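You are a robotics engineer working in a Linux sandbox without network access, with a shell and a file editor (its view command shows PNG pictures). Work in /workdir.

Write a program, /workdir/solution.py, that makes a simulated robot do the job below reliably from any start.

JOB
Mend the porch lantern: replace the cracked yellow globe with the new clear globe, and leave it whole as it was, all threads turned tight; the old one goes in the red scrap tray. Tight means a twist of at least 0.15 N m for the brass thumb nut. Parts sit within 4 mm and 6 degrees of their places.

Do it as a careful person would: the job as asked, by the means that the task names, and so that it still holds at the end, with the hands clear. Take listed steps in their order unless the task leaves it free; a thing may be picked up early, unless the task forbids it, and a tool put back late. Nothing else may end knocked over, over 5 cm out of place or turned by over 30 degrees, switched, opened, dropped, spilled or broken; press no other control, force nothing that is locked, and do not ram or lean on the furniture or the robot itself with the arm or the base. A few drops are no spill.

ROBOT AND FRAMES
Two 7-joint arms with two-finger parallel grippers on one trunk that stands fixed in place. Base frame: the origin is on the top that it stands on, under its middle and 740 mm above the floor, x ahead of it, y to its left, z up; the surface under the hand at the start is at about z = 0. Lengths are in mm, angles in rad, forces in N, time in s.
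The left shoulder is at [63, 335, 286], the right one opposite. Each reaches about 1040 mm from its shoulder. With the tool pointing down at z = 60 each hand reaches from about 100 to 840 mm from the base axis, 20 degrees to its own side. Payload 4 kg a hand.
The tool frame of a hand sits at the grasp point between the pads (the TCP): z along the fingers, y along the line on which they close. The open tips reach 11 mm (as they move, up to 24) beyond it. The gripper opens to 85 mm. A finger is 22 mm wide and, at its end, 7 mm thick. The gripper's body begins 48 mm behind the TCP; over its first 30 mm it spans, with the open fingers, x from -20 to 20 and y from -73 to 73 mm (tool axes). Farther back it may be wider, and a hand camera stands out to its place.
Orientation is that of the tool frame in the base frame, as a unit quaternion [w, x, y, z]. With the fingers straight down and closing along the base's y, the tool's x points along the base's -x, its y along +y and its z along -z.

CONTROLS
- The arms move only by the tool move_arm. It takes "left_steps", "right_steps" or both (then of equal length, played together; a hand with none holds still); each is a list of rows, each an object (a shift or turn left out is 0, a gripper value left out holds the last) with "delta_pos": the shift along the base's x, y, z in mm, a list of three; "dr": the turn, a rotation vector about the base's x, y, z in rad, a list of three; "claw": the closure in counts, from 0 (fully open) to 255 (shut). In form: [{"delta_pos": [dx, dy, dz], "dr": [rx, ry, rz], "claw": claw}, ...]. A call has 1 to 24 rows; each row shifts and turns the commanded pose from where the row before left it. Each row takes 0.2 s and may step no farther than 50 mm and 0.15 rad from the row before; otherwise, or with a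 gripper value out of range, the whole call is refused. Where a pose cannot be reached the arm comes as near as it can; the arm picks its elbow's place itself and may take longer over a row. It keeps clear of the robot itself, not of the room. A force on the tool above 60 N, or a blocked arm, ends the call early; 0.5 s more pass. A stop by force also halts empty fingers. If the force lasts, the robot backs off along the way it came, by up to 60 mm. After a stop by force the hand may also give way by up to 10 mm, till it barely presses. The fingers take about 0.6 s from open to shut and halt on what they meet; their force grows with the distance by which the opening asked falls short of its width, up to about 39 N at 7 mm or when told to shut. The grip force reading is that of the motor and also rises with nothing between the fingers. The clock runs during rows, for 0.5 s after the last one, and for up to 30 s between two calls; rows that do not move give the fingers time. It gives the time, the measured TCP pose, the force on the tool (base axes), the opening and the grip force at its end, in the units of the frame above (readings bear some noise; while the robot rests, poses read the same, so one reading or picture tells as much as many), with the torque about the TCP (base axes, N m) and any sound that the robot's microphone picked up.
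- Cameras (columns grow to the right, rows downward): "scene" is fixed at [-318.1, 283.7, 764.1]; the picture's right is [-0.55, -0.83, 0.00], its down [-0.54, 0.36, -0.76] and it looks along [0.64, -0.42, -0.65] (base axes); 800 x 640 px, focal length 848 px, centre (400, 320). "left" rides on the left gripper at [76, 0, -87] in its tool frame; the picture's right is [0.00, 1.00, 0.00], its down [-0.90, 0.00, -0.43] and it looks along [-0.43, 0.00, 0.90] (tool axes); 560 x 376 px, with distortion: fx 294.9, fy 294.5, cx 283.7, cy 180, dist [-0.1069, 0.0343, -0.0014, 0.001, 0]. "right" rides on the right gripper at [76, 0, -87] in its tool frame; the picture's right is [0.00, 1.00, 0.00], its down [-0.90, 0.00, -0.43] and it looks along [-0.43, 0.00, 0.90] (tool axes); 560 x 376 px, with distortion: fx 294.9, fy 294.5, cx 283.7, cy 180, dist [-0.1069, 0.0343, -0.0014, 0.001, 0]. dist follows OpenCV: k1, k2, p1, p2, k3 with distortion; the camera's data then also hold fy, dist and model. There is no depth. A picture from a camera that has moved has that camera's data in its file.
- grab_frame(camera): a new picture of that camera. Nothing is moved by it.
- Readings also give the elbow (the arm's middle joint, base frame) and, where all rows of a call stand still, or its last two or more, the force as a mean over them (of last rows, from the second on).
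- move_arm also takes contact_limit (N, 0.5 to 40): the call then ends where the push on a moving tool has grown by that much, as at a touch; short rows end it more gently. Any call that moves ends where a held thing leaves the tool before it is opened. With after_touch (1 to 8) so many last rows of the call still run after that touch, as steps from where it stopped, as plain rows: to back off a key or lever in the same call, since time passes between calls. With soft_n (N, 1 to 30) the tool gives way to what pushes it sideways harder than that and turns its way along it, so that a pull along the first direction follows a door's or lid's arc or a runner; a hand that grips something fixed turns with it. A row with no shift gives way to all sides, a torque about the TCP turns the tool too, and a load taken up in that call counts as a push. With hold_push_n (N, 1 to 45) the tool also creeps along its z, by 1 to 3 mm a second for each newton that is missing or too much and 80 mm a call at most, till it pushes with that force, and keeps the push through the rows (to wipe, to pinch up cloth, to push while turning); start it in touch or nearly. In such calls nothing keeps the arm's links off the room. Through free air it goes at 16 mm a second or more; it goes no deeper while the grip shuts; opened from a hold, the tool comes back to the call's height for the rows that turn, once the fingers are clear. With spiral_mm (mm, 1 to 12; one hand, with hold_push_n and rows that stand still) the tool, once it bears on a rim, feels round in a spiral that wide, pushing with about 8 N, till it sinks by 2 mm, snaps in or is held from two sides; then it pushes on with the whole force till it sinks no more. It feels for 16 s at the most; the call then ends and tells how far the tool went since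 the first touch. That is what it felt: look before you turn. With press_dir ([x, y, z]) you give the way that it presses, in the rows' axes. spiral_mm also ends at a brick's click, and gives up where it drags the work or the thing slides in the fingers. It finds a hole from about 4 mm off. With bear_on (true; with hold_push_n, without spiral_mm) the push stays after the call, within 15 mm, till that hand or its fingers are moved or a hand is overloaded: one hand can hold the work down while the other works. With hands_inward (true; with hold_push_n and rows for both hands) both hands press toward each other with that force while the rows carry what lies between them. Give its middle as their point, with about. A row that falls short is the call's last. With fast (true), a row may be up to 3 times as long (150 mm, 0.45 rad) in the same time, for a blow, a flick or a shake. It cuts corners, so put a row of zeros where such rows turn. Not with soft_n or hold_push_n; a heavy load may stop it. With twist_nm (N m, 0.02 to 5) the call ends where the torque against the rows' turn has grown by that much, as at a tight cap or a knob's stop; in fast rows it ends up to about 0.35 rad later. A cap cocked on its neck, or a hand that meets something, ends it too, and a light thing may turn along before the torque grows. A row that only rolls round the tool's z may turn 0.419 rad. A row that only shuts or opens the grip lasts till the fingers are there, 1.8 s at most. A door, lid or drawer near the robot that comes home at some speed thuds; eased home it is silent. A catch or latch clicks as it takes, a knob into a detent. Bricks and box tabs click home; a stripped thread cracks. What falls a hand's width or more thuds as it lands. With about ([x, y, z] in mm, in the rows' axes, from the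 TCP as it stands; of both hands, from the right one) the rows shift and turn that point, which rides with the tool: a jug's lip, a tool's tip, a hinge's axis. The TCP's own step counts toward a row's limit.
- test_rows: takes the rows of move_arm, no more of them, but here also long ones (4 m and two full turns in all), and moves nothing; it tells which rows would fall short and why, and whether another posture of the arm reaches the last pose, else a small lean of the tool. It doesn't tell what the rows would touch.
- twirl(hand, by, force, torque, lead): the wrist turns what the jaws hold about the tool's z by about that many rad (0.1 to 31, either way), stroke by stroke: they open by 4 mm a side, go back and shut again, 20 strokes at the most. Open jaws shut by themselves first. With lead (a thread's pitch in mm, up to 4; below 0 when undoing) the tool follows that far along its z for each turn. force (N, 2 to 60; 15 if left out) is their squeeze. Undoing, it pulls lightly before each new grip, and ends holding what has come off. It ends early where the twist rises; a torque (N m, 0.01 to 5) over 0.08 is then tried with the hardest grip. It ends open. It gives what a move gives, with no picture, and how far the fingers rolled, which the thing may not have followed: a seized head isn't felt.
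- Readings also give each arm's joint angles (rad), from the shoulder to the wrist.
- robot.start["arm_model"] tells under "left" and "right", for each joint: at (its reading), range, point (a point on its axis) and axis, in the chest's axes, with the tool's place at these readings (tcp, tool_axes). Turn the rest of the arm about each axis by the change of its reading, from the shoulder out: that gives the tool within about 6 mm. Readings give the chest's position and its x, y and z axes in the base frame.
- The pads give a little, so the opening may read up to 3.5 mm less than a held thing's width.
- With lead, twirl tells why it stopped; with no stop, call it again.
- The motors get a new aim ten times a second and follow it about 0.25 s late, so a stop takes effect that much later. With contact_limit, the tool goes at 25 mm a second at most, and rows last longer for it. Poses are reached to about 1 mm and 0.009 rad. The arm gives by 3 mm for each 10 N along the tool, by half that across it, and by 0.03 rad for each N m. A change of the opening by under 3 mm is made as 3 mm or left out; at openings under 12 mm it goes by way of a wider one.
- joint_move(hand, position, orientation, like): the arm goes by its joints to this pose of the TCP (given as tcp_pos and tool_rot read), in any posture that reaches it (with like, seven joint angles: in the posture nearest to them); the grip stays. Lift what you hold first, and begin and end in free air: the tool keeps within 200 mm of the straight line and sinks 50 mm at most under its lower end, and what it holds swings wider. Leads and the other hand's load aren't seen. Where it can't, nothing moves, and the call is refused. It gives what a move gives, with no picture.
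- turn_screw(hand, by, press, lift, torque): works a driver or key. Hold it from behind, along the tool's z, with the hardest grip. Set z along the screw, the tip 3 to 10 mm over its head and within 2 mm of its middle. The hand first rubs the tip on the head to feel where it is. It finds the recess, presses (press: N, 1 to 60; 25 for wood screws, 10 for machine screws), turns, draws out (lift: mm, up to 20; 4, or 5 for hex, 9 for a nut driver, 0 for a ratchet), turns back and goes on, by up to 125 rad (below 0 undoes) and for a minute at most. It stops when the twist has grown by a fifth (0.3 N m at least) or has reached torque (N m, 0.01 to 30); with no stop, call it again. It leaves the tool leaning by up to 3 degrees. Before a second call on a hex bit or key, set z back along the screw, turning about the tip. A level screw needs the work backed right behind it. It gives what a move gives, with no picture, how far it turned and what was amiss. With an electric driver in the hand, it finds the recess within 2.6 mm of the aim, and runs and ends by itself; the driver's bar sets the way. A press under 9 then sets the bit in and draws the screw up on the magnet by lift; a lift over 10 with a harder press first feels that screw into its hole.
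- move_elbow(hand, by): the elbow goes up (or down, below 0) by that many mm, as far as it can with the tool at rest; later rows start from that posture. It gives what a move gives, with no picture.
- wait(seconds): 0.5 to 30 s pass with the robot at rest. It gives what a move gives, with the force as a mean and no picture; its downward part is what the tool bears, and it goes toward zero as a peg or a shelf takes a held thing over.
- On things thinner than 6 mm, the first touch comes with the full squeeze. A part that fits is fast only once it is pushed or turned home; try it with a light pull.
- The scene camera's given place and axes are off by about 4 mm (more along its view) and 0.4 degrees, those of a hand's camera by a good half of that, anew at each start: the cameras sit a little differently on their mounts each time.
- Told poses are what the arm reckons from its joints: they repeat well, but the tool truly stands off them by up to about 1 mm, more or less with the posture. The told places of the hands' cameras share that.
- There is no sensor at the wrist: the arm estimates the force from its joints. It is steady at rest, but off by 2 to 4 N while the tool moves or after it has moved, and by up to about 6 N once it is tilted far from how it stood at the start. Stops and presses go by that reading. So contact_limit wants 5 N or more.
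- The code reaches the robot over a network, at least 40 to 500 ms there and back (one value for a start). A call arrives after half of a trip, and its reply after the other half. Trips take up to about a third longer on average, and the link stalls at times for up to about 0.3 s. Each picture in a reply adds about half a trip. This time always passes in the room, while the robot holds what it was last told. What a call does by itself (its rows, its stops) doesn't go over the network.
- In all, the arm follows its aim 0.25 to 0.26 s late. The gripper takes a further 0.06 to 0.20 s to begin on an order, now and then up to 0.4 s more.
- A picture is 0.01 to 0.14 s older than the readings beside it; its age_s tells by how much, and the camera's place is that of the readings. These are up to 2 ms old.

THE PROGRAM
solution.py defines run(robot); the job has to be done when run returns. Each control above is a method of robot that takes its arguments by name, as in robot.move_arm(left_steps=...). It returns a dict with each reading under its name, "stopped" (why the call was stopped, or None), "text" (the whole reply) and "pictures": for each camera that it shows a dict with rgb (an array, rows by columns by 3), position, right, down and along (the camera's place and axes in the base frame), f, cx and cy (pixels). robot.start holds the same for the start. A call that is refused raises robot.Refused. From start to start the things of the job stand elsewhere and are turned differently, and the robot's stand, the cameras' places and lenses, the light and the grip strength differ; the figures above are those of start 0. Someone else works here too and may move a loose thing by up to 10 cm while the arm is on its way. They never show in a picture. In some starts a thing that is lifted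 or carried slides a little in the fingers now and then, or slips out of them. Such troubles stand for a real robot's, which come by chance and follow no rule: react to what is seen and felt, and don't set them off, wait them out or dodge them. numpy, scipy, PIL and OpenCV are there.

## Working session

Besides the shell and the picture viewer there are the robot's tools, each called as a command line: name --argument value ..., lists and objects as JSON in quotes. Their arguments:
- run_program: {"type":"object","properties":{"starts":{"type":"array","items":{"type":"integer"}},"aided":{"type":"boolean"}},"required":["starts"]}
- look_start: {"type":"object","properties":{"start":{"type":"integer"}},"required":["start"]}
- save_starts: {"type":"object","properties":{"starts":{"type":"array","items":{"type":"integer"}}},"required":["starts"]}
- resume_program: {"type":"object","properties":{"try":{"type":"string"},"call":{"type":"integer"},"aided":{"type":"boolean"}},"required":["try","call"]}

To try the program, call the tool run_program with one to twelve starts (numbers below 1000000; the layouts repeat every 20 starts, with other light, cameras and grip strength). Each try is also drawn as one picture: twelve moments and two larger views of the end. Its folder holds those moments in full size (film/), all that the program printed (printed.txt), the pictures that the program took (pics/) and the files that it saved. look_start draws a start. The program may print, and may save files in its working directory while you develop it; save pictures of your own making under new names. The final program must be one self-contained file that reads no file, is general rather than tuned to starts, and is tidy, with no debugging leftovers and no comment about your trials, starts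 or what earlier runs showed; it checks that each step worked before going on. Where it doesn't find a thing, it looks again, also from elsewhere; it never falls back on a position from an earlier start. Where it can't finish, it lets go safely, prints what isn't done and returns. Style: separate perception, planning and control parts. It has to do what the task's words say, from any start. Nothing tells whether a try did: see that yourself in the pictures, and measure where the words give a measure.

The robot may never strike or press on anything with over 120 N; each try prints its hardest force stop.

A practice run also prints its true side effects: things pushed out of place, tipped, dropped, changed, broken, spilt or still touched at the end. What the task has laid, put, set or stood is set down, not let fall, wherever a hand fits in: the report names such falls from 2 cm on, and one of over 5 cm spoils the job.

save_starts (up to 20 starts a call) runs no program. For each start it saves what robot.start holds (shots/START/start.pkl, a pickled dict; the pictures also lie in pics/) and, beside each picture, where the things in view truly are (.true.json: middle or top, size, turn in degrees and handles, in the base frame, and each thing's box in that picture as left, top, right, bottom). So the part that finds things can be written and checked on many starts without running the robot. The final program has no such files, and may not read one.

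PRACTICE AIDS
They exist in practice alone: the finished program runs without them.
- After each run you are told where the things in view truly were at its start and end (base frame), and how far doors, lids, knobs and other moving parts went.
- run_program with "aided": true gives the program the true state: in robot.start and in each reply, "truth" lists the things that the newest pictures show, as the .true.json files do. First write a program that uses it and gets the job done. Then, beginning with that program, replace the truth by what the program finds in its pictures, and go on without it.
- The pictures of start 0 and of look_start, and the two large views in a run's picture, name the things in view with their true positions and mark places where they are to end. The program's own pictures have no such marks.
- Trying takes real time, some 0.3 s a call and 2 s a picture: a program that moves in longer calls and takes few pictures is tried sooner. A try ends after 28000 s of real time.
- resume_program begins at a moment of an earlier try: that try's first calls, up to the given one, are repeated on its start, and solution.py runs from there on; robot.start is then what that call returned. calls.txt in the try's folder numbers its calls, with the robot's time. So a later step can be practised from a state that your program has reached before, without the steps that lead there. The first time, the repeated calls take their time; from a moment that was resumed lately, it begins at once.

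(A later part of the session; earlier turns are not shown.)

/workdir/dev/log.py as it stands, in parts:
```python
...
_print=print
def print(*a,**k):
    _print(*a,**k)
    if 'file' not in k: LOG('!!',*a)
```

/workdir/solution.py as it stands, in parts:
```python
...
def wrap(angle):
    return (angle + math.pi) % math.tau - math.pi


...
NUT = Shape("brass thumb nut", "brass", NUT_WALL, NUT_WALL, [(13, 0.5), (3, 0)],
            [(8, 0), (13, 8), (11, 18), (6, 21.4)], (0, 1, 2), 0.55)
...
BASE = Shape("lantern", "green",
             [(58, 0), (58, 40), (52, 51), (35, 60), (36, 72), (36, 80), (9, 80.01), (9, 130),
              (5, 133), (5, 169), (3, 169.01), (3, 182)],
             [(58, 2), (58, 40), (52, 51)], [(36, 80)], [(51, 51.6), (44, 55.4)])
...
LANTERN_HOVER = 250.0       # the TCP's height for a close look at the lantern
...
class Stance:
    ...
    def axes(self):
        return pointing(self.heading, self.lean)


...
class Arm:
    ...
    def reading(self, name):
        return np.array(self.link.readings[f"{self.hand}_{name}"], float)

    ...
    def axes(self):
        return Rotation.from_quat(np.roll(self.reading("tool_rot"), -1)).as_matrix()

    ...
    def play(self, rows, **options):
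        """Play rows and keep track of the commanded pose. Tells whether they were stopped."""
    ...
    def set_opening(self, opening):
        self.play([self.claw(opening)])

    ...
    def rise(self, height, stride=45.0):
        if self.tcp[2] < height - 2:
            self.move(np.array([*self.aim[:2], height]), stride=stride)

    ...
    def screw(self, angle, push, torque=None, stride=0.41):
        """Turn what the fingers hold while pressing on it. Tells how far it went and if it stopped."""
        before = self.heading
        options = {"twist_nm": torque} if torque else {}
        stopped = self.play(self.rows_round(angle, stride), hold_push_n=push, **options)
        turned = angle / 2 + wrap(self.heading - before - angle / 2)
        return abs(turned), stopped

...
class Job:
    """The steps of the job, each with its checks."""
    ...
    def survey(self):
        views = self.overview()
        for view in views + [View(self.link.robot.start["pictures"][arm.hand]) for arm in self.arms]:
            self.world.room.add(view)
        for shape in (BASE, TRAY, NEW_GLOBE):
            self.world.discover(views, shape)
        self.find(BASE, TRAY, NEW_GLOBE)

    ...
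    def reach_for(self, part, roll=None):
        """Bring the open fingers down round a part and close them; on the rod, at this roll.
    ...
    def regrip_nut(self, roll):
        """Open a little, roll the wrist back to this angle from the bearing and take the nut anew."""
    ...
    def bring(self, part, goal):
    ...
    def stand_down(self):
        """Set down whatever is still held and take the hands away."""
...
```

run_program --starts '[136,137,138,139,140,141,142,143,144,145,146,147]' --aided false

```text
start 136: the program ran to its end; ended at 642 s after 267 calls; force stops 0; side effects: none; picture: runs/026_start136/film.png
truly, at the start (base frame, mm): lantern base middle [188.0, -128.0, 91.0], turned -87.0 degrees; clear globe middle [182.0, -267.0, 38.0], turned -169.0 degrees; lantern hood middle [188.0, -125.0, 161.0], turned -87.0 degrees; brass thumb nut middle [188.0, -125.0, 184.0], turned -87.0 degrees; scrap top [190.0, 55.0, 4.0], turned -90.0 degrees; lantern leaflet middle [441.0, -17.0, 133.0], turned -76.0 degrees
truly, at the end (base frame, mm): lantern base middle [188.0, -130.0, 91.0], turned -87.0 degrees; clear globe middle [189.0, -127.0, 110.0], turned -180.0 degrees; lantern hood middle [188.0, -126.0, 160.0], turned -173.0 degrees; brass thumb nut middle [188.0, -127.0, 184.0], turned 167.0 degrees; cracked yellow globe middle [190.0, 55.0, 42.0], turned -64.0 degrees; scrap top [190.0, 55.0, 4.0], turned -90.0 degrees
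The lantern is mended.

start 137: the program ran to its end; ended at 643 s after 286 calls; force stops 0; side effects: none; picture: runs/026_start137/film.png
truly, at the start (base frame, mm): lantern base middle [234.0, 26.0, 91.0], turned -101.0 degrees; clear globe middle [88.0, -193.0, 38.0], turned -59.0 degrees; lantern hood middle [235.0, 29.0, 161.0], turned -101.0 degrees; brass thumb nut middle [235.0, 29.0, 184.0], turned -101.0 degrees; cracked yellow globe middle [235.0, 29.0, 110.0], turned -101.0 degrees; scrap top [240.0, 205.0, 4.0], turned -90.0 degrees; lantern leaflet middle [422.0, 177.0, 133.0], turned -89.0 degrees; red scrap tray middle [240.0, 205.0, 15.0], turned -90.0 degrees
truly, at the end (base frame, mm): lantern base middle [233.0, 28.0, 91.0], turned -101.0 degrees; clear globe middle [233.0, 32.0, 110.0], turned -175.0 degrees; lantern hood middle [233.0, 32.0, 160.0], turned 129.0 degrees; brass thumb nut middle [234.0, 31.0, 184.0], turned 170.0 degrees; cracked yellow globe middle [238.0, 207.0, 42.0], turned 94.0 degrees; scrap top [240.0, 205.0, 4.0], turned -90.0 degrees
Trying again: the fingers did not close on the reflector.
The lantern is mended.

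start 138: the program ran to its end; ended at 647 s after 284 calls; force stops 0; side effects: none; picture: runs/026_start138/film.png
truly, at the start (base frame, mm): lantern base middle [277.0, -30.0, 91.0], turned -117.0 degrees; clear globe middle [320.0, -162.0, 38.0], turned 88.0 degrees; lantern hood middle [278.0, -28.0, 161.0], turned -117.0 degrees; brass thumb nut middle [278.0, -28.0, 184.0], turned -117.0 degrees; cracked yellow globe middle [278.0, -28.0, 110.0], turned -117.0 degrees; scrap top [240.0, 205.0, 4.0], turned -90.0 degrees; lantern leaflet middle [534.0, 82.0, 133.0], turned -77.0 degrees; red scrap tray middle [240.0, 205.0, 15.0], turned -90.0 degrees
truly, at the end (base frame, mm): lantern base middle [279.0, -31.0, 91.0], turned -116.0 degrees; clear globe middle [281.0, -28.0, 110.0], turned 109.0 degrees; lantern hood middle [280.0, -29.0, 160.0], turned 138.0 degrees; brass thumb nut middle [280.0, -28.0, 184.0], turned 133.0 degrees; cracked yellow globe middle [240.0, 203.0, 42.0], turned -113.0 degrees; scrap top [240.0, 205.0, 4.0], turned -90.0 degrees
The lantern is mended.

start 139: the program ran to its end; ended at 589 s after 288 calls; force stops 0; side effects: none; picture: runs/026_start139/film.png
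truly, at the start (base frame, mm): lantern base middle [154.0, -14.0, 91.0], turned -100.0 degrees; clear globe middle [324.0, -85.0, 38.0], turned 60.0 degrees; lantern hood middle [155.0, -11.0, 161.0], turned -100.0 degrees; brass thumb nut middle [155.0, -11.0, 184.0], turned -100.0 degrees; scrap top [290.0, 155.0, 4.0], turned -90.0 degrees; lantern leaflet middle [500.0, -129.0, 133.0], turned -88.0 degrees; red scrap tray middle [290.0, 155.0, 15.0], turned -90.0 degrees
truly, at the end (base frame, mm): lantern base middle [155.0, -15.0, 91.0], turned -99.0 degrees; clear globe middle [154.0, -12.0, 110.0], turned 101.0 degrees; lantern hood middle [155.0, -11.0, 160.0], turned 9.0 degrees; brass thumb nut middle [155.0, -12.0, 184.0], turned -152.0 degrees; cracked yellow globe middle [293.0, 155.0, 42.0], turned -117.0 degrees; scrap top [290.0, 155.0, 4.0], turned -90.0 degrees
Trying again: the left hand was stopped (stopped in row 3 (left hand): the held thing left the tool; the commanded pose is now the measured one).
The lantern is mended.

start 140: the program ran to its end; ended at 607 s after 264 calls; force stops 0; side effects: none; picture: runs/026_start140/film.png
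truly, at the start (base frame, mm): lantern base middle [292.0, -40.0, 91.0], turned -109.0 degrees; clear globe middle [248.0, -177.0, 38.0], turned 119.0 degrees; lantern hood middle [293.0, -37.0, 161.0], turned -109.0 degrees; brass thumb nut middle [293.0, -38.0, 184.0], turned -109.0 degrees; cracked yellow globe middle [293.0, -38.0, 110.0], turned -109.0 degrees; scrap top [290.0, 155.0, 4.0], turned -90.0 degrees; red scrap tray middle [290.0, 155.0, 15.0], turned -90.0 degrees; lantern leaflet middle [545.0, -124.0, 133.0], turned -73.0 degrees
truly, at the end (base frame, mm): lantern base middle [293.0, -42.0, 91.0], turned -109.0 degrees; clear globe middle [295.0, -39.0, 110.0], turned 131.0 degrees; lantern hood middle [294.0, -39.0, 160.0], turned 179.0 degrees; brass thumb nut middle [294.0, -39.0, 184.0], turned 151.0 degrees; cracked yellow globe middle [291.0, 155.0, 42.0], turned -89.0 degrees; scrap top [290.0, 155.0, 4.0], turned -90.0 degrees
The lantern is mended.

start 141: the program ran to its end; ended at 645 s after 277 calls; force stops 0; side effects: none; picture: runs/026_start141/film.png
truly, at the start (base frame, mm): lantern base middle [189.0, -52.0, 91.0], turned -74.0 degrees; clear globe middle [312.0, 24.0, 38.0], turned 178.0 degrees; lantern hood middle [188.0, -49.0, 161.0], turned -74.0 degrees; brass thumb nut middle [188.0, -49.0, 184.0], turned -74.0 degrees; scrap top [290.0, 155.0, 4.0], turned -90.0 degrees; lantern leaflet middle [564.0, 45.0, 133.0], turned -96.0 degrees; red scrap tray middle [290.0, 155.0, 15.0], turned -90.0 degrees
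truly, at the end (base frame, mm): lantern base middle [190.0, -52.0, 91.0], turned -74.0 degrees; clear globe middle [189.0, -49.0, 110.0], turned -110.0 degrees; lantern hood middle [190.0, -49.0, 160.0], turned -58.0 degrees; brass thumb nut middle [189.0, -49.0, 184.0], turned -133.0 degrees; cracked yellow globe middle [292.0, 155.0, 42.0], turned -39.0 degrees; scrap top [290.0, 155.0, 4.0], turned -90.0 degrees
The lantern is mended.

start 142: the program ran to its end; ended at 588 s after 273 calls; force stops 0; side effects: none; picture: runs/026_start142/film.png
truly, at the start (base frame, mm): lantern base middle [259.0, -42.0, 91.0], turned -117.0 degrees; clear globe middle [193.0, -197.0, 38.0], turned 62.0 degrees; lantern hood middle [260.0, -39.0, 161.0], turned -117.0 degrees; brass thumb nut middle [260.0, -39.0, 184.0], turned -117.0 degrees; cracked yellow globe middle [260.0, -39.0, 110.0], turned -117.0 degrees; scrap top [290.0, 155.0, 4.0], turned -90.0 degrees; red scrap tray middle [290.0, 155.0, 15.0], turned -90.0 degrees; lantern leaflet middle [592.0, 4.0, 133.0], turned -88.0 degrees
truly, at the end (base frame, mm): lantern base middle [259.0, -41.0, 91.0], turned -116.0 degrees; clear globe middle [260.0, -38.0, 110.0], turned 75.0 degrees; lantern hood middle [259.0, -38.0, 160.0], turned -99.0 degrees; brass thumb nut middle [260.0, -38.0, 184.0], turned -138.0 degrees; cracked yellow globe middle [289.0, 154.0, 42.0], turned 23.0 degrees; scrap top [290.0, 155.0, 4.0], turned -90.0 degrees
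The lantern is mended.

start 143: the program ran to its end; ended at 630 s after 267 calls; force stops 0; side effects: none; picture: runs/026_start143/film.png
truly, at the start (base frame, mm): lantern base middle [261.0, -42.0, 91.0], turned 94.0 degrees; clear globe middle [128.0, 125.0, 38.0], turned 21.0 degrees; lantern hood middle [261.0, -45.0, 161.0], turned 94.0 degrees; brass thumb nut middle [261.0, -45.0, 184.0], turned 94.0 degrees; cracked yellow globe middle [261.0, -45.0, 110.0], turned 94.0 degrees; scrap top [68.0, -140.0, 4.0], turned 97.0 degrees
truly, at the end (base frame, mm): lantern base middle [263.0, -44.0, 91.0], turned 95.0 degrees; clear globe middle [264.0, -46.0, 110.0], turned -5.0 degrees; lantern hood middle [264.0, -47.0, 160.0], turned 152.0 degrees; brass thumb nut middle [263.0, -47.0, 184.0], turned 19.0 degrees; cracked yellow globe middle [68.0, -138.0, 42.0], turned -8.0 degrees; scrap top [68.0, -140.0, 4.0], turned 97.0 degrees
The lantern is mended.

start 144: the program ran to its end; ended at 632 s after 310 calls; force stops 0; side effects: none; picture: runs/026_start144/film.png
truly, at the start (base frame, mm): lantern base middle [289.0, -114.0, 91.0], turned -124.0 degrees; clear globe middle [32.0, -92.0, 38.0], turned 1.0 degrees; lantern hood middle [291.0, -111.0, 161.0], turned -124.0 degrees; brass thumb nut middle [291.0, -111.0, 184.0], turned -124.0 degrees; cracked yellow globe middle [291.0, -111.0, 110.0], turned -124.0 degrees; scrap top [240.0, 105.0, 4.0], turned -90.0 degrees; lantern leaflet middle [563.0, -28.0, 133.0], turned -91.0 degrees
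truly, at the end (base frame, mm): lantern base middle [290.0, -116.0, 91.0], turned -124.0 degrees; clear globe middle [292.0, -113.0, 110.0], turned 38.0 degrees; lantern reflector middle [292.0, -113.0, 151.0], turned 38.0 degrees; lantern hood middle [292.0, -113.0, 160.0], turned 7.0 degrees; brass thumb nut middle [292.0, -114.0, 184.0], turned 118.0 degrees; cracked yellow globe middle [241.0, 105.0, 42.0], turned 1.0 degrees; scrap top [240.0, 105.0, 4.0], turned -90.0 degrees
Trying again: the fingers did not close on the reflector.
Trying again: the hood has left the fingers.
The lantern is mended.

start 145: the program ran to its end; ended at 635 s after 294 calls; force stops 0; side effects: none; picture: runs/026_start145/film.png
truly, at the start (base frame, mm): lantern base middle [318.0, -113.0, 91.0], turned -79.0 degrees; clear globe middle [147.0, -64.0, 38.0], turned 69.0 degrees; lantern hood middle [317.0, -110.0, 161.0], turned -79.0 degrees; brass thumb nut middle [317.0, -110.0, 184.0], turned -79.0 degrees; cracked yellow globe middle [317.0, -110.0, 110.0], turned -79.0 degrees; scrap top [290.0, 155.0, 4.0], turned -90.0 degrees; lantern leaflet middle [574.0, -19.0, 133.0], turned -95.0 degrees; red scrap tray middle [290.0, 155.0, 15.0], turned -90.0 degrees
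truly, at the end (base frame, mm): lantern base middle [318.0, -110.0, 91.0], turned -79.0 degrees; clear globe middle [316.0, -107.0, 110.0], turned 125.0 degrees; lantern reflector middle [317.0, -107.0, 151.0], turned 76.0 degrees; lantern hood middle [317.0, -107.0, 160.0], turned -42.0 degrees; brass thumb nut middle [317.0, -107.0, 184.0], turned -143.0 degrees; cracked yellow globe middle [290.0, 157.0, 42.0], turned -100.0 degrees
Trying again: the fingers did not close on the reflector.
Trying again: the reflector has left the fingers.
The lantern is mended.

start 146: the program ran to its end; ended at 621 s after 278 calls; force stops 0; side effects: none; picture: runs/026_start146/film.png
truly, at the start (base frame, mm): lantern base middle [331.0, 40.0, 91.0], turned -114.0 degrees; clear globe middle [254.0, -126.0, 38.0], turned -81.0 degrees; lantern hood middle [332.0, 43.0, 161.0], turned -114.0 degrees; brass thumb nut middle [332.0, 43.0, 184.0], turned -114.0 degrees; cracked yellow globe middle [332.0, 43.0, 110.0], turned -114.0 degrees; scrap top [290.0, 255.0, 4.0], turned -90.0 degrees; lantern leaflet middle [575.0, 54.0, 133.0], turned -91.0 degrees; red scrap tray middle [290.0, 255.0, 15.0], turned -90.0 degrees
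truly, at the end (base frame, mm): lantern base middle [332.0, 40.0, 91.0], turned -114.0 degrees; clear globe middle [334.0, 42.0, 110.0], turned 40.0 degrees; lantern hood middle [334.0, 43.0, 160.0], turned -108.0 degrees; brass thumb nut middle [333.0, 43.0, 184.0], turned 116.0 degrees; cracked yellow globe middle [290.0, 253.0, 42.0], turned 165.0 degrees; scrap top [290.0, 255.0, 4.0], turned -90.0 degrees
The lantern is mended.

start 147: the program ran to its end; ended at 687 s after 277 calls; force stops 0; side effects: none; picture: runs/026_start147/film.png
truly, at the start (base frame, mm): lantern base middle [341.0, -177.0, 91.0], turned -102.0 degrees; clear globe middle [215.0, -245.0, 38.0], turned 61.0 degrees; lantern hood middle [342.0, -174.0, 161.0], turned -102.0 degrees; brass thumb nut middle [342.0, -174.0, 184.0], turned -102.0 degrees; cracked yellow globe middle [342.0, -174.0, 110.0], turned -102.0 degrees; scrap top [290.0, 55.0, 4.0], turned -90.0 degrees; lantern leaflet middle [563.0, -107.0, 133.0], turned -93.0 degrees
truly, at the end (base frame, mm): lantern base middle [341.0, -173.0, 91.0], turned -99.0 degrees; clear globe middle [341.0, -169.0, 110.0], turned -24.0 degrees; lantern hood middle [340.0, -170.0, 160.0], turned 36.0 degrees; brass thumb nut middle [341.0, -170.0, 184.0], turned 146.0 degrees; cracked yellow globe middle [288.0, 52.0, 42.0], turned 175.0 degrees; scrap top [290.0, 55.0, 4.0], turned -90.0 degrees
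The lantern is mended.
```

```bash
cd /workdir && md5sum solution.py runs/026_start147/solution.py && python3 - <<'E'
import glob, cv2, numpy as np
ims=[]
for s in range(136,148):
    c=cv2.imread(sorted(glob.glob(f'runs/026_start{s}/film/*.png'))[-1])[:,70:570]
    c=cv2.resize(c,(480,384),interpolation=cv2.INTER_AREA); cv2.putText(c,str(s),(4,18),0,0.7,(0,255,255),2); ims.append(c)
cv2.imwrite('/tmp/ends.png',np.vstack([np.hstack(ims[i:i+4]) for i in (0,4,8)]))
E
for s in 137 139 144 145; do echo == $s; ls runs/026_start$s/pics | grep png | sed 's/.png//;s/_left/l/;s/_right/r/;s/_scene/S/' | tr '\n' ' '; echo; done
for s in 134 125 112 118; do echo == torque $s; grep "TWIST" runs/024_start$s/log.txt | tail -n 3 | grep -o "T-\?[0-9]\.[0-9]* o" | tr '\n' ' '; done
```

```text
df3e25afc58c711a3ff725ef54c3a5f4  solution.py
df3e25afc58c711a3ff725ef54c3a5f4  runs/026_start147/solution.py
== 137
000l 000r 000S 005S 006l 007r 010r 013r 014r 017r 020r 023r 065r 071r 078r 083r 086r 096r 102r 107r 110r 120r 127r 131r 134r 143r 148r 149r 155r 161l 164l 165l 168l 173l 176l 187l 194l 200r 203r 213r 216r 219r 230r 241r 245r 248r 259r 268r 272r 275r 286r 324r 
== 139
000l 000r 000S 005S 006l 007r 010l 013l 014l 017l 020l 023l 065l 071l 079l 084l 087l 097l 103l 108l 111l 121l 128S 129l 130r 132l 135l 144l 149l 150l 156l 161l 165l 176l 186l 191l 194l 197l 201l 211l 221l 224l 235l 242l 247l 250l 261l 268l 272l 275l 286l 324l 
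== 144
000l 000r 000S 005S 006l 007r 010r 013r 014r 017r 020r 023r 064r 070r 077r 082r 085r 095r 102r 106r 109r 120r 127r 132r 135r 144r 147r 148r 154r 160l 163l 164l 167l 171l 174l 185l 193l 197l 200l 209l 211l 214l 225l 233l 239r 242r 253r 263r 268r 271r 280r 290r 295r 298r 308r 347r 
== 145
000l 000r 000S 005S 006l 007r 010r 013r 014r 017r 020r 023r 064r 071r 077r 082r 085r 095r 102r 106r 110r 120r 126r 131r 134r 143r 146r 147r 153r 158r 162r 173r 180r 185r 189r 198r 201r 204r 215S 216l 217r 219r 223r 234r 243r 247r 250r 261r 270r 275r 278r 288r 331r 
== torque 134
T-0.17 o T-0.10 o T-0.01 o == torque 125
T-0.13 o T-0.12 o T0.01 o == torque 112
T0.10 o T0.22 o T0.14 o == torque 118
T-0.03 o T-0.01 o T0.05 o 
```

View /tmp/ends.png

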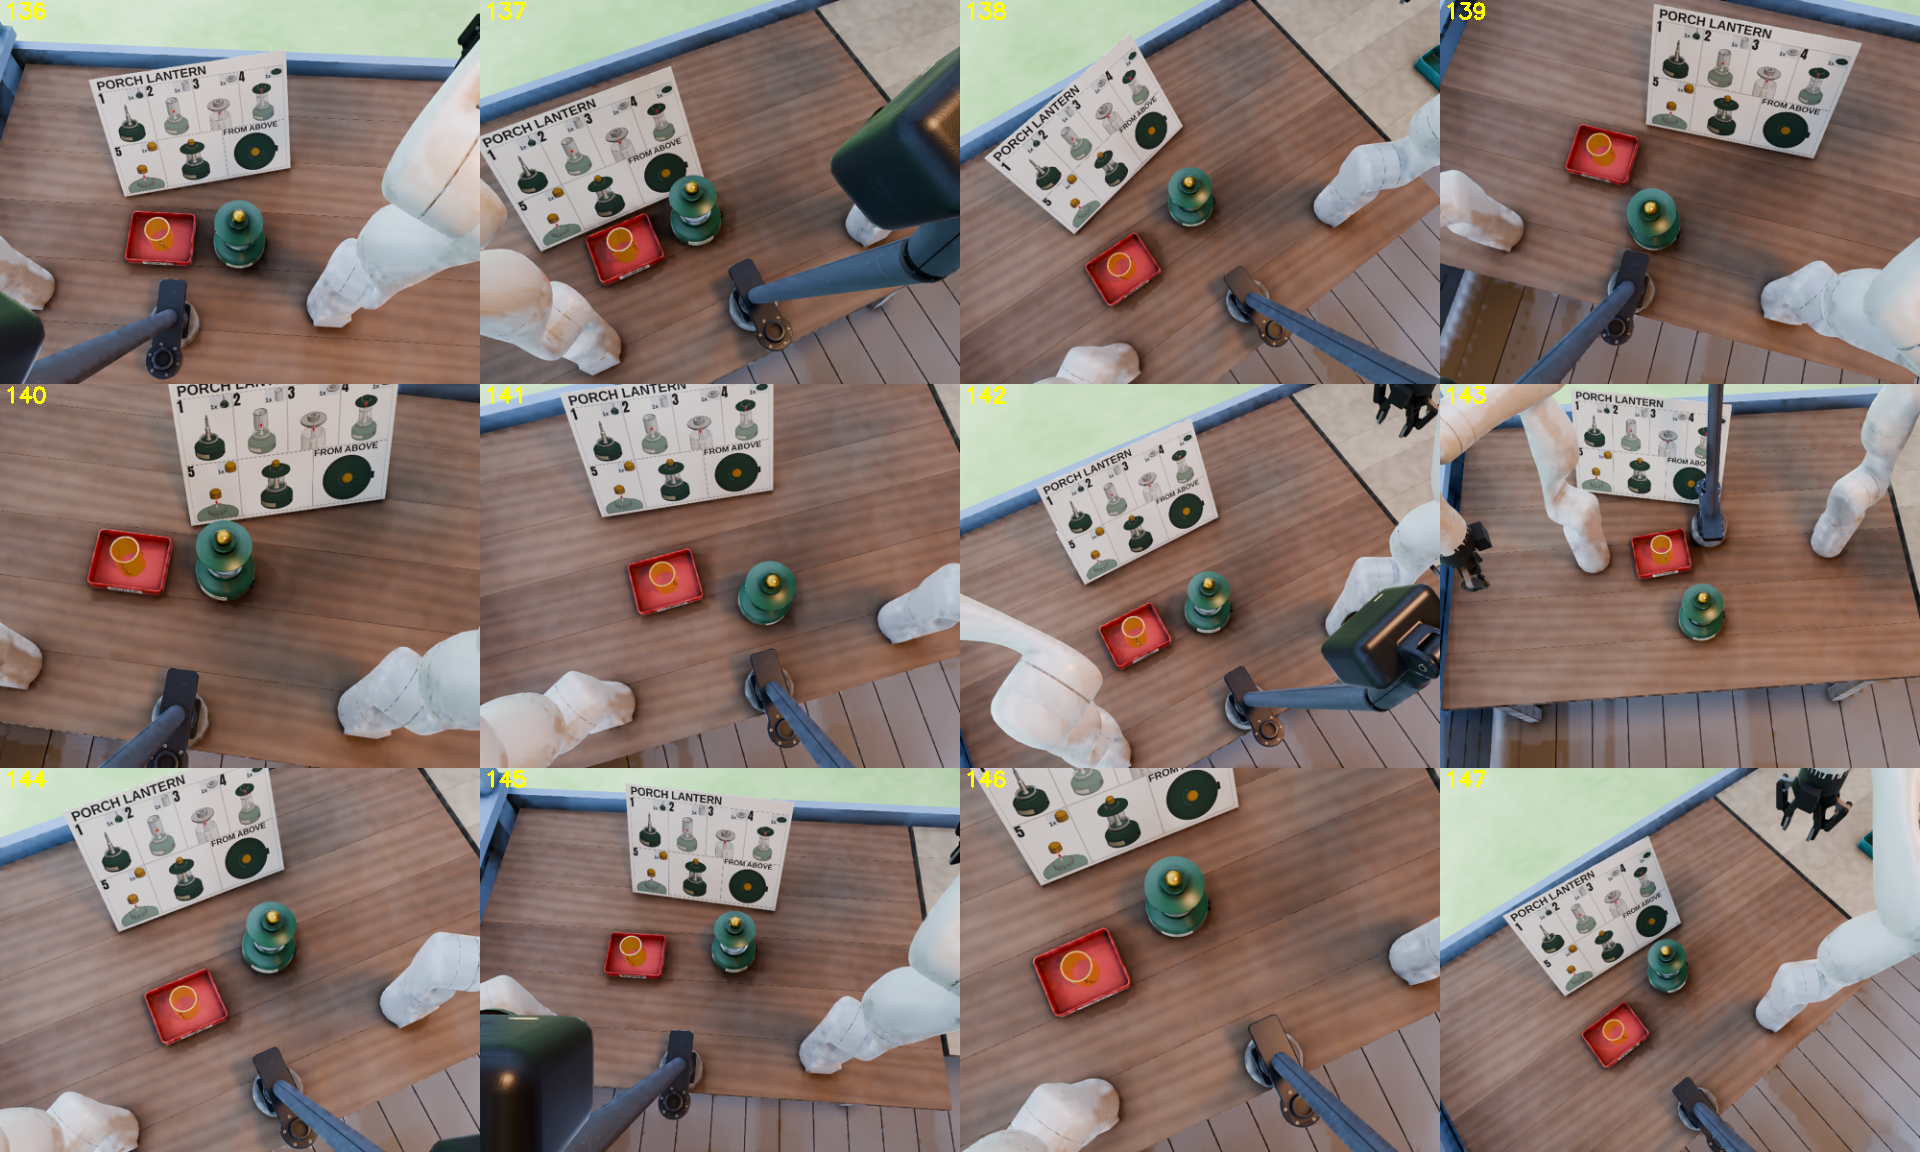

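```bash
cd /workdir && for s in 134 125 112 118; do echo == $s; grep -v "^  \|P[lrs]" runs/024_start$s/log.txt | tail -n 19 | head -n 13 | cut -c1-175; done; grep -il "torque\|twist" dev/*.py dev/*.md dev/*.txt 2>/dev/null; python3 - <<'E'
import glob, cv2, numpy as np
sel={137:(200,203,213,216,219),139:(111,121,128,132,135),144:(197,200,209,211,214),145:(185,189,198,201,204)}
rows=[]
for s,ns in sel.items():
    r=[]
    for n in ns:
        f=glob.glob(f'runs/026_start{s}/pics/{n:03d}_*.png')[0]
        c=cv2.resize(cv2.imread(f),(392,263),interpolation=cv2.INTER_AREA); cv2.putText(c,f'{s}:{n}',(4,18),0,0.6,(0,255,255),2); r.append(c)
    rows.append(np.hstack(r))
cv2.imwrite('/tmp/retry.png',np.vstack(rows))
E
```

```text
== 134
#255 567s lm [142.3,-3.2,200.6] h2.26 F[2,2,12] T0.05 o26.0/38 q0.2,2.8 e697 ho=12.0 tw=0.3 
#256 573s lm [141.6,-2.9,201.9] h1.38 F[-0,1,1] T0.02 o35.9/0 q1.8,-1.7 e572  
#257 574s lm [141.9,-3.1,200.8] h1.38 F[1,0,0] T0.01 o25.6/39 q1.8,-1.7 e573  
#258 584s lm [142.2,-3.0,199.6] h2.27 F[0,4,13] T0.24 o25.6/38 q0.2,2.8 e697 ho=12.0 tw=0.3 
#259 590s lm [142.1,-2.8,200.5] h1.37 F[-1,0,-0] T0.07 o35.5/0 q1.7,-1.7 e577  
#260 591s lm [142.2,-3.0,200.6] h1.37 F[-0,1,-0] T0.05 o25.6/38 q1.7,-1.7 e576  
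#261 592s lm [141.9,-3.1,199.8] h1.17 F[-0,1,0] T-0.17 o25.6/39 q1.7,-1.6 e591 ho=12.0 tw=0.3 r2 TWIST
#262 594s lm [142.5,-3.7,202.4] h-0.33 F[1,1,0] T0.04 o36.5/0 q0.6,-0.8 e694  
#263 596s lm [142.6,-3.1,199.8] h-0.33 F[1,3,1] T0.10 o25.6/38 q0.6,-0.8 e694  
#264 597s lm [142.7,-3.1,199.1] h-0.42 F[0,2,1] T-0.10 o25.6/39 q0.5,-0.7 e695 ho=12.0 tw=0.3 r3 TWIST
#265 599s lm [143.4,-3.2,201.8] h-1.73 F[0,0,-1] T0.08 o36.5/0 q-0.4,0.3 e693  
#266 600s lm [141.6,-3.5,200.6] h-1.73 F[-0,-0,-0] T0.09 o26.0/39 q-0.4,0.3 e694  
#267 604s lm [141.2,-4.0,198.3] h-1.98 F[-0,1,0] T-0.01 o25.6/39 q-0.5,0.5 e694 ho=12.0 tw=0.3 r8 TWIST
== 125
#292 705s rm [319.6,-108.2,200.1] h-1.99 F[-3,0,10] T0.15 o25.5/37 q-0.4,-2.8 e695 ho=12.0 tw=0.3 
#293 711s rm [319.9,-108.6,201.6] h-2.87 F[1,-1,-1] T0.11 o35.7/0 q-1.7,1.6 e536  
#294 712s rm [319.5,-107.5,201.2] h-2.88 F[1,2,-0] T0.08 o25.8/36 q-1.7,1.6 e537  
#295 721s rm [319.8,-108.2,200.0] h-1.99 F[-1,-2,12] T0.13 o25.8/37 q-0.3,-2.8 e696 ho=12.0 tw=0.3 
#296 727s rm [319.8,-109.1,201.1] h-2.87 F[1,-1,-1] T-0.03 o36.0/0 q-1.7,1.7 e569  
#297 729s rm [319.6,-107.7,199.4] h-2.87 F[0,3,-0] T0.05 o25.5/37 q-1.6,1.7 e570  
#298 731s rm [320.7,-108.6,196.5] h2.52 F[-0,0,1] T-0.13 o25.5/37 q-1.4,1.0 e626 ho=12.0 tw=0.3 r3 TWIST
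#299 733s rm [320.4,-107.6,202.3] h1.70 F[1,1,-0] T-0.11 o36.4/0 q-0.8,0.7 e687  
#300 735s rm [319.7,-108.1,199.7] h1.71 F[-1,-0,-0] T0.01 o25.8/37 q-0.9,0.7 e686  
#301 737s rm [319.8,-107.8,197.5] h1.47 F[-1,-0,0] T-0.12 o25.5/36 q-0.8,0.5 e686 ho=12.0 tw=0.3 r7 TWIST
#302 740s rm [320.0,-107.3,202.2] h0.31 F[0,0,0] T-0.07 o36.4/0 q0.1,-0.4 e696  
#303 741s rm [320.0,-108.2,199.7] h0.31 F[2,-2,-0] T-0.03 o25.5/37 q0.1,-0.4 e697  
#304 745s rm [321.3,-108.1,196.7] h-0.10 F[1,0,0] T0.01 o25.5/36 q0.1,-0.8 e696 ho=12.0 tw=0.3 r11 TWIST
== 112
#400 844s rm [328.7,-164.5,198.3] h-2.14 F[0,-2,11] T0.04 o25.5/28 q-0.4,-2.8 e699 ho=12.0 tw=0.3 
#401 850s rm [328.3,-164.6,202.3] h-3.02 F[-1,1,1] T0.14 o35.7/0 q-1.8,1.6 e556  
#402 851s rm [328.1,-164.2,201.5] h-3.02 F[-0,2,1] T0.12 o25.8/28 q-1.8,1.6 e554  
#403 861s rm [328.8,-164.2,198.3] h-2.15 F[-0,1,9] T-0.09 o25.8/28 q-0.4,-2.8 e700 ho=12.0 tw=0.3 
#404 867s rm [328.1,-164.1,201.5] h-3.03 F[-1,1,1] T0.10 o36.0/0 q-1.7,1.7 e566  
#405 868s rm [327.9,-164.0,200.5] h-3.03 F[-0,2,1] T0.09 o25.5/28 q-1.7,1.7 e564  
#406 870s rm [327.3,-164.3,198.4] h2.77 F[-0,0,2] T0.10 o25.8/28 q-1.6,1.3 e601 ho=12.0 tw=0.3 r2 TWIST
#407 872s rm [328.6,-163.9,202.8] h1.55 F[0,0,0] T-0.01 o36.0/0 q-0.8,0.8 e696  
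#408 873s rm [328.2,-163.9,200.7] h1.55 F[0,0,1] T0.14 o25.5/28 q-0.8,0.8 e696  
#409 875s rm [328.2,-163.7,200.0] h1.42 F[-0,2,1] T0.22 o25.5/28 q-0.8,0.6 e696 ho=12.0 tw=0.3 r5 TWIST
#410 878s rm [328.7,-163.3,202.0] h0.16 F[-0,1,1] T0.08 o35.7/0 q0.1,-0.4 e701  
#411 879s rm [328.1,-164.6,200.4] h0.16 F[0,1,1] T0.15 o25.8/28 q0.1,-0.4 e701  
#412 882s rm [329.1,-164.9,197.8] h-0.15 F[0,0,1] T0.14 o25.5/28 q0.2,-0.7 e701 ho=12.0 tw=0.3 r9 TWIST
== 118
#314 660s lm [278.5,-28.8,200.5] h2.56 F[-2,2,14] T0.12 o25.7/35 q-0.0,2.7 e678 ho=12.0 tw=0.3 
#315 666s lm [278.8,-28.9,201.0] h1.68 F[-0,-2,2] T0.05 o36.3/0 q1.6,-1.8 e551  
#316 667s lm [279.0,-28.8,201.0] h1.68 F[-2,-2,2] T0.03 o25.7/35 q1.6,-1.8 e551  
#317 676s lm [278.2,-28.7,198.5] h2.56 F[-2,3,11] T-0.08 o25.7/35 q0.0,2.7 e677 ho=12.0 tw=0.3 
#318 682s lm [279.1,-28.6,201.0] h1.68 F[0,-1,-1] T-0.07 o36.3/0 q1.6,-1.8 e553  
#319 683s lm [278.9,-28.6,200.8] h1.67 F[1,-2,-0] T-0.05 o26.1/35 q1.6,-1.8 e554  
#320 688s lm [278.4,-29.1,197.7] h-0.03 F[-1,-0,1] T-0.03 o25.7/34 q1.1,-0.4 e638 ho=12.0 tw=0.3 r5 TWIST
#321 689s lm [278.9,-29.2,202.0] h-0.03 F[0,-2,1] T-0.14 o36.3/0 q1.1,-0.4 e638  
#322 691s lm [279.1,-29.3,200.5] h-0.02 F[-1,-1,1] T-0.04 o25.7/35 q1.1,-0.4 e639  
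#323 695s lm [280.2,-29.8,197.0] h-0.47 F[0,-0,2] T-0.01 o25.7/35 q1.0,-0.1 e649 ho=12.0 tw=0.3 r13 TWIST
#324 697s lm [279.8,-28.6,201.4] h-1.42 F[-0,-2,1] T0.00 o36.3/0 q0.2,0.5 e676  
#325 699s lm [278.6,-29.0,200.4] h-1.42 F[-2,-3,3] T0.04 o25.7/35 q0.2,0.5 e676  
#326 701s lm [278.4,-30.0,198.4] h-1.66 F[-1,-1,0] T0.05 o25.7/34 q0.2,0.7 e676 ho=12.0 tw=0.3 r7 TWIST
dev/e5.py
dev/log.py
dev/xlib.py
```

View /tmp/retry.png

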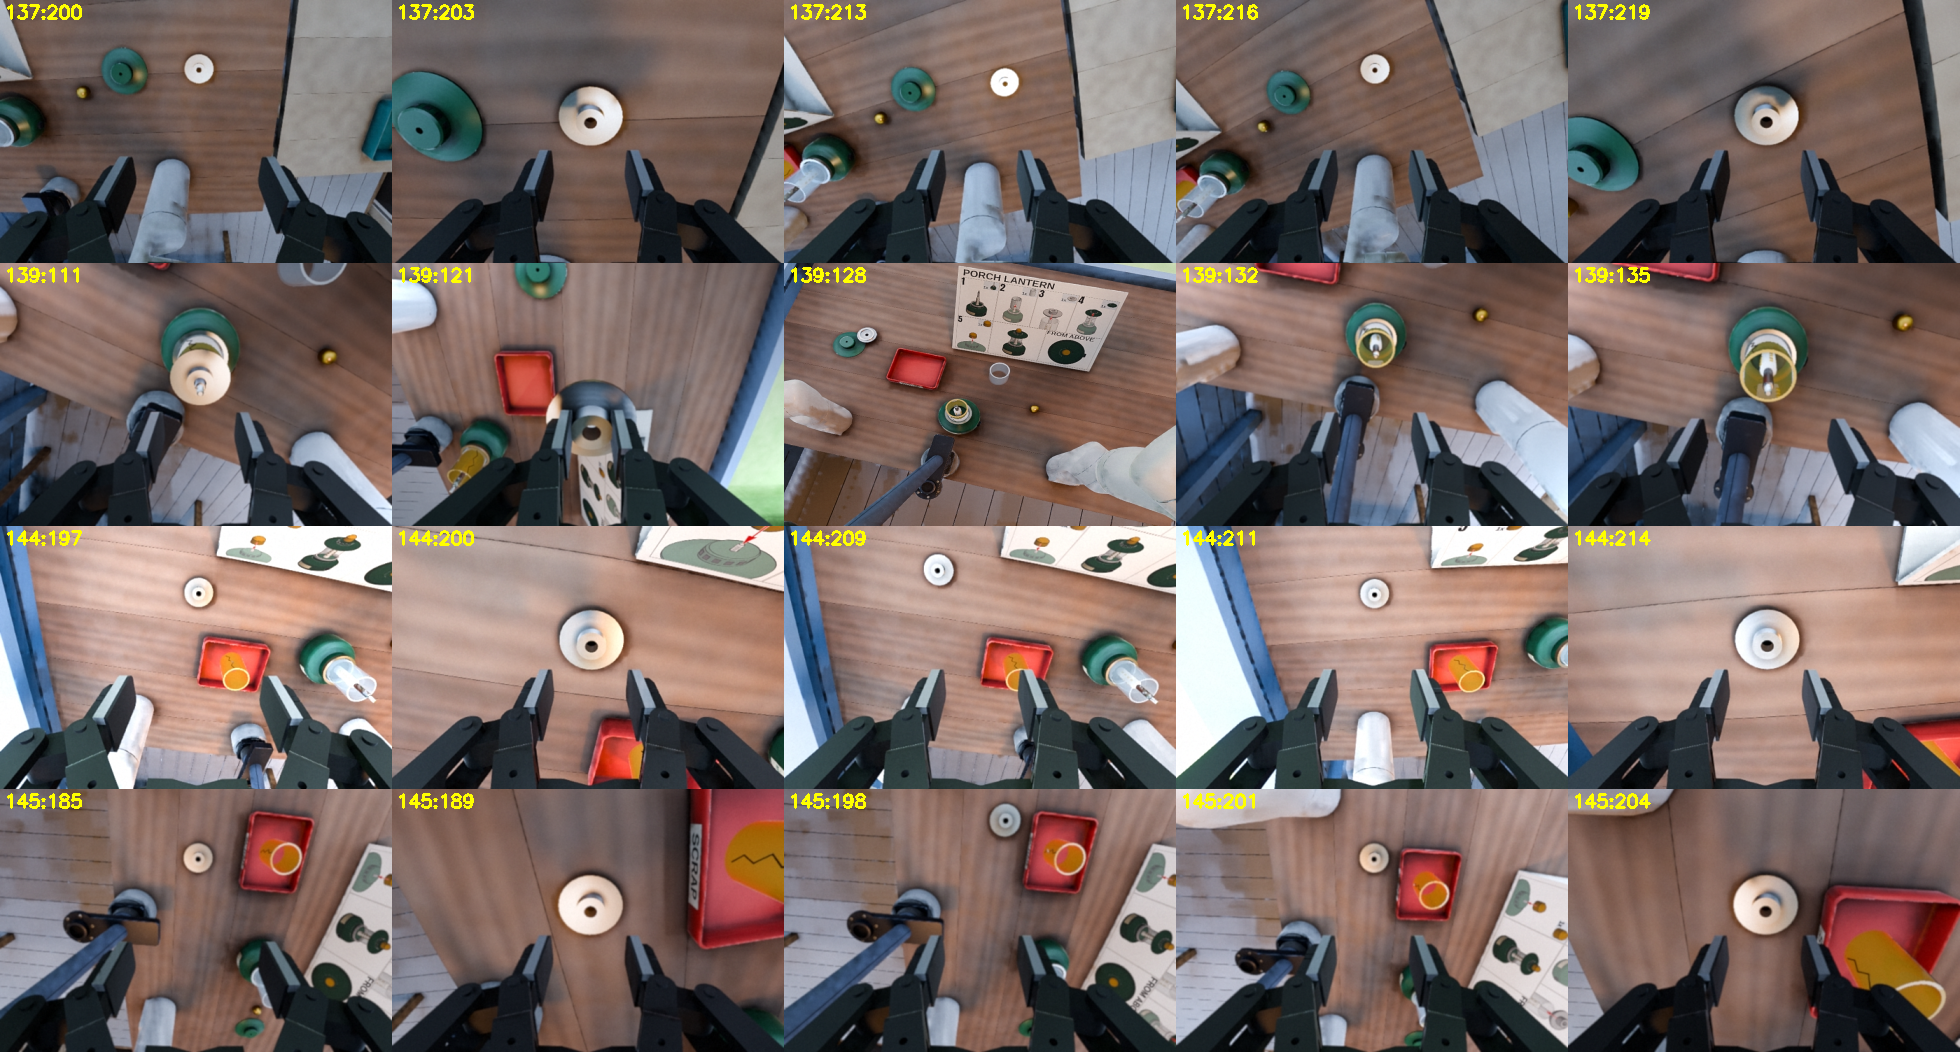

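```bash
cd /workdir && cat > dev/x9.py <<'E'
# take the nut off, put it back with the program's own steps, then measure the twist that undoes it
def sweep(j,tag,step,n):
    A=j.arm; h0=math.atan2(A.axes[1,0],A.axes[0,0]); out=[]
    for i in range(n+1):
        rows=([{'dr':[0,0,step]}] if i else [])+[{'delta_pos':[0,0,0]}]*3
        A.play(rows)
        out.append('%.2f:%.2f'%(wrap(math.atan2(A.axes[1,0],A.axes[0,0])-h0),A.reading('torque')[2]))
    print(tag,'grip %.0f N'%A.reading('finger_force'),' '.join(out))
def run(robot):
    j=Job(robot)
    try:
        j.survey(); j.bring(NUT,None); j.bring(NUT,BASE)
        j.reach_for(NUT,0.0); A=j.arm
        A.play([{'delta_pos':[0,0,-2.5]}])
        sweep(j,'undo',0.025,24)
        A.screw(2.0,8.0); j.regrip_nut(0.0); A.play([{'delta_pos':[0,0,-2.5]}])
        sweep(j,'loose',0.025,10)
        A.set_opening(46); A.rise(LANTERN_HOVER)
    except Exception: _print(_tb.format_exc()[-600:])
    j.stand_down()
E
cat src/*.py dev/log.py dev/x9.py > solution.py
```

```text
(no output)
```

run_program --starts '[112,118,134,125]' --aided false

```text
start 112: the program ran to its end; ended at 454 s after 174 calls; force stops 0; side effects: none; picture: runs/027_start112/film.png
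truly, at the start (base frame, mm): lantern base middle [328.0, -169.0, 91.0], turned -85.0 degrees; clear globe middle [158.0, -1.0, 38.0], turned 47.0 degrees; lantern hood middle [328.0, -166.0, 161.0], turned -85.0 degrees; brass thumb nut middle [328.0, -166.0, 184.0], turned -85.0 degrees; cracked yellow globe middle [328.0, -166.0, 110.0], turned -85.0 degrees; scrap top [290.0, 105.0, 4.0], turned -90.0 degrees; lantern leaflet middle [595.0, -64.0, 133.0], turned -97.0 degrees; red scrap tray middle [290.0, 105.0, 15.0], turned -90.0 degrees
truly, at the end (base frame, mm): lantern base middle [328.0, -166.0, 91.0], turned -82.0 degrees; clear globe middle [158.0, -1.0, 38.0], turned 47.0 degrees; lantern hood middle [327.0, -163.0, 161.0], turned -82.0 degrees; brass thumb nut middle [328.0, -163.0, 184.0], turned -91.0 degrees; cracked yellow globe middle [327.0, -163.0, 110.0], turned -82.0 degrees; scrap top [290.0, 105.0, 4.0], turned -90.0 degrees
undo grip 28 N -0.00:0.23 0.02:0.06 0.04:-0.04 0.07:-0.02 0.09:-0.04 0.12:0.12 0.14:0.08 0.17:0.21 0.19:0.23 0.22:0.07 0.24:-0.03 0.27:-0.02 0.30:0.14 0.32:0.02 0.35:0.06 0.37:0.11 0.40:0.03 0.43:0.36 0.45:0.13 0.48:0.17 0.50:0.26 0.52:0.15 0.54:-0.09 0.57:0.05 0.59:0.06
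loose grip 27 N 0.00:0.12 0.02:0.06 0.05:0.13 0.07:0.08 0.10:0.06 0.13:0.01 0.15:-0.01 0.17:-0.03 0.20:0.15 0.23:0.02 0.25:0.04

start 118: the program ran to its end; ended at 480 s after 179 calls; force stops 0; side effects: none; picture: runs/027_start118/film.png
truly, at the start (base frame, mm): lantern base middle [277.0, -30.0, 91.0], turned -117.0 degrees; clear globe middle [320.0, -162.0, 38.0], turned 88.0 degrees; lantern hood middle [278.0, -28.0, 161.0], turned -117.0 degrees; brass thumb nut middle [278.0, -28.0, 184.0], turned -117.0 degrees; cracked yellow globe middle [278.0, -28.0, 110.0], turned -117.0 degrees; scrap top [240.0, 205.0, 4.0], turned -90.0 degrees; lantern leaflet middle [534.0, 81.0, 133.0], turned -77.0 degrees; red scrap tray middle [240.0, 205.0, 15.0], turned -90.0 degrees
truly, at the end (base frame, mm): lantern base middle [278.0, -31.0, 91.0], turned -116.0 degrees; clear globe middle [320.0, -162.0, 38.0], turned 88.0 degrees; lantern hood middle [280.0, -29.0, 161.0], turned -121.0 degrees; brass thumb nut middle [279.0, -28.0, 184.0], turned -129.0 degrees; cracked yellow globe middle [280.0, -28.0, 110.0], turned -116.0 degrees; scrap top [240.0, 205.0, 4.0], turned -90.0 degrees
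undo grip 35 N -0.00:0.09 0.02:-0.02 0.04:-0.06 0.07:-0.01 0.10:-0.03 0.12:-0.13 0.15:-0.07 0.17:-0.09 0.20:-0.23 0.22:-0.24 0.25:-0.24 0.27:-0.15 0.30:-0.13 0.33:-0.05 0.35:-0.12 0.38:-0.16 0.40:-0.08 0.42:-0.15 0.44:-0.21 0.47:-0.18 0.49:-0.25 0.52:-0.24 0.54:-0.24 0.57:-0.29 0.59:-0.29
loose grip 35 N 0.00:-0.17 0.02:-0.15 0.05:-0.22 0.07:-0.29 0.10:-0.27 0.12:-0.23 0.14:-0.17 0.17:-0.15 0.20:-0.10 0.22:-0.07 0.25:-0.07

start 134: the program ran to its end; ended at 414 s after 165 calls; force stops 0; side effects: none; picture: runs/027_start134/film.png
truly, at the start (base frame, mm): lantern base middle [143.0, -5.0, 91.0], turned -87.0 degrees; clear globe middle [319.0, -53.0, 38.0], turned 82.0 degrees; lantern hood middle [142.0, -2.0, 161.0], turned -87.0 degrees; brass thumb nut middle [142.0, -2.0, 184.0], turned -87.0 degrees; cracked yellow globe middle [142.0, -2.0, 110.0], turned -87.0 degrees; scrap top [190.0, 205.0, 4.0], turned -90.0 degrees; lantern leaflet middle [484.0, 94.0, 133.0], turned -86.0 degrees; red scrap tray middle [190.0, 205.0, 15.0], turned -90.0 degrees
truly, at the end (base frame, mm): lantern base middle [142.0, -5.0, 91.0], turned -84.0 degrees; clear globe middle [319.0, -53.0, 38.0], turned 82.0 degrees; lantern hood middle [142.0, -2.0, 161.0], turned -84.0 degrees; brass thumb nut middle [142.0, -2.0, 184.0], turned 10.0 degrees; cracked yellow globe middle [142.0, -2.0, 110.0], turned -84.0 degrees; scrap top [190.0, 205.0, 4.0], turned -90.0 degrees
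undo grip 38 N 0.00:0.09 0.02:-0.15 0.04:-0.16 0.07:-0.11 0.09:-0.07 0.13:-0.04 0.15:0.00 0.17:0.05 0.20:0.01 0.22:-0.05 0.25:-0.05 0.28:-0.11 0.31:-0.04 0.33:0.04 0.35:0.04 0.38:0.04 0.40:0.07 0.43:0.05 0.45:0.06 0.48:0.07 0.50:0.07 0.53:0.07 0.55:0.07 0.58:0.08 0.60:0.05
loose grip 39 N 0.00:-0.01 0.02:-0.01 0.05:-0.02 0.07:-0.07 0.10:-0.04 0.12:0.01 0.15:0.06 0.18:0.10 0.20:0.12 0.22:0.14 0.25:0.10

start 125: the program ran to its end; ended at 447 s after 164 calls; force stops 0; side effects: none; picture: runs/027_start125/film.png
truly, at the start (base frame, mm): lantern base middle [318.0, -113.0, 91.0], turned -79.0 degrees; clear globe middle [147.0, -64.0, 38.0], turned 69.0 degrees; lantern hood middle [317.0, -110.0, 161.0], turned -79.0 degrees; brass thumb nut middle [317.0, -110.0, 184.0], turned -79.0 degrees; cracked yellow globe middle [317.0, -110.0, 110.0], turned -79.0 degrees; scrap top [290.0, 155.0, 4.0], turned -90.0 degrees; lantern leaflet middle [574.0, -19.0, 133.0], turned -95.0 degrees
truly, at the end (base frame, mm): lantern base middle [319.0, -112.0, 91.0], turned -79.0 degrees; clear globe middle [147.0, -64.0, 38.0], turned 69.0 degrees; lantern hood middle [318.0, -109.0, 161.0], turned -79.0 degrees; brass thumb nut middle [318.0, -109.0, 184.0], turned 7.0 degrees; cracked yellow globe middle [319.0, -109.0, 110.0], turned -79.0 degrees; scrap top [290.0, 155.0, 4.0], turned -90.0 degrees
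undo grip 37 N 0.00:0.04 0.02:-0.16 0.04:-0.19 0.07:-0.19 0.09:-0.23 0.11:-0.22 0.14:-0.19 0.16:-0.18 0.19:-0.16 0.22:-0.12 0.24:-0.07 0.27:0.01 0.29:-0.05 0.32:-0.02 0.34:-0.02 0.37:-0.03 0.39:0.00 0.42:0.07 0.45:0.01 0.47:-0.03 0.49:0.00 0.52:0.03 0.55:-0.05 0.57:-0.06 0.59:-0.04
loose grip 36 N 0.00:-0.03 0.02:-0.06 0.05:-0.06 0.07:-0.03 0.10:-0.03 0.12:0.00 0.14:0.01 0.17:-0.04 0.20:-0.02 0.22:-0.02 0.25:-0.02
```

```bash
cd /workdir && cat src/*.py > solution.py && md5sum solution.py runs/026_start147/solution.py
```

```text
df3e25afc58c711a3ff725ef54c3a5f4  solution.py
df3e25afc58c711a3ff725ef54c3a5f4  runs/026_start147/solution.py
```

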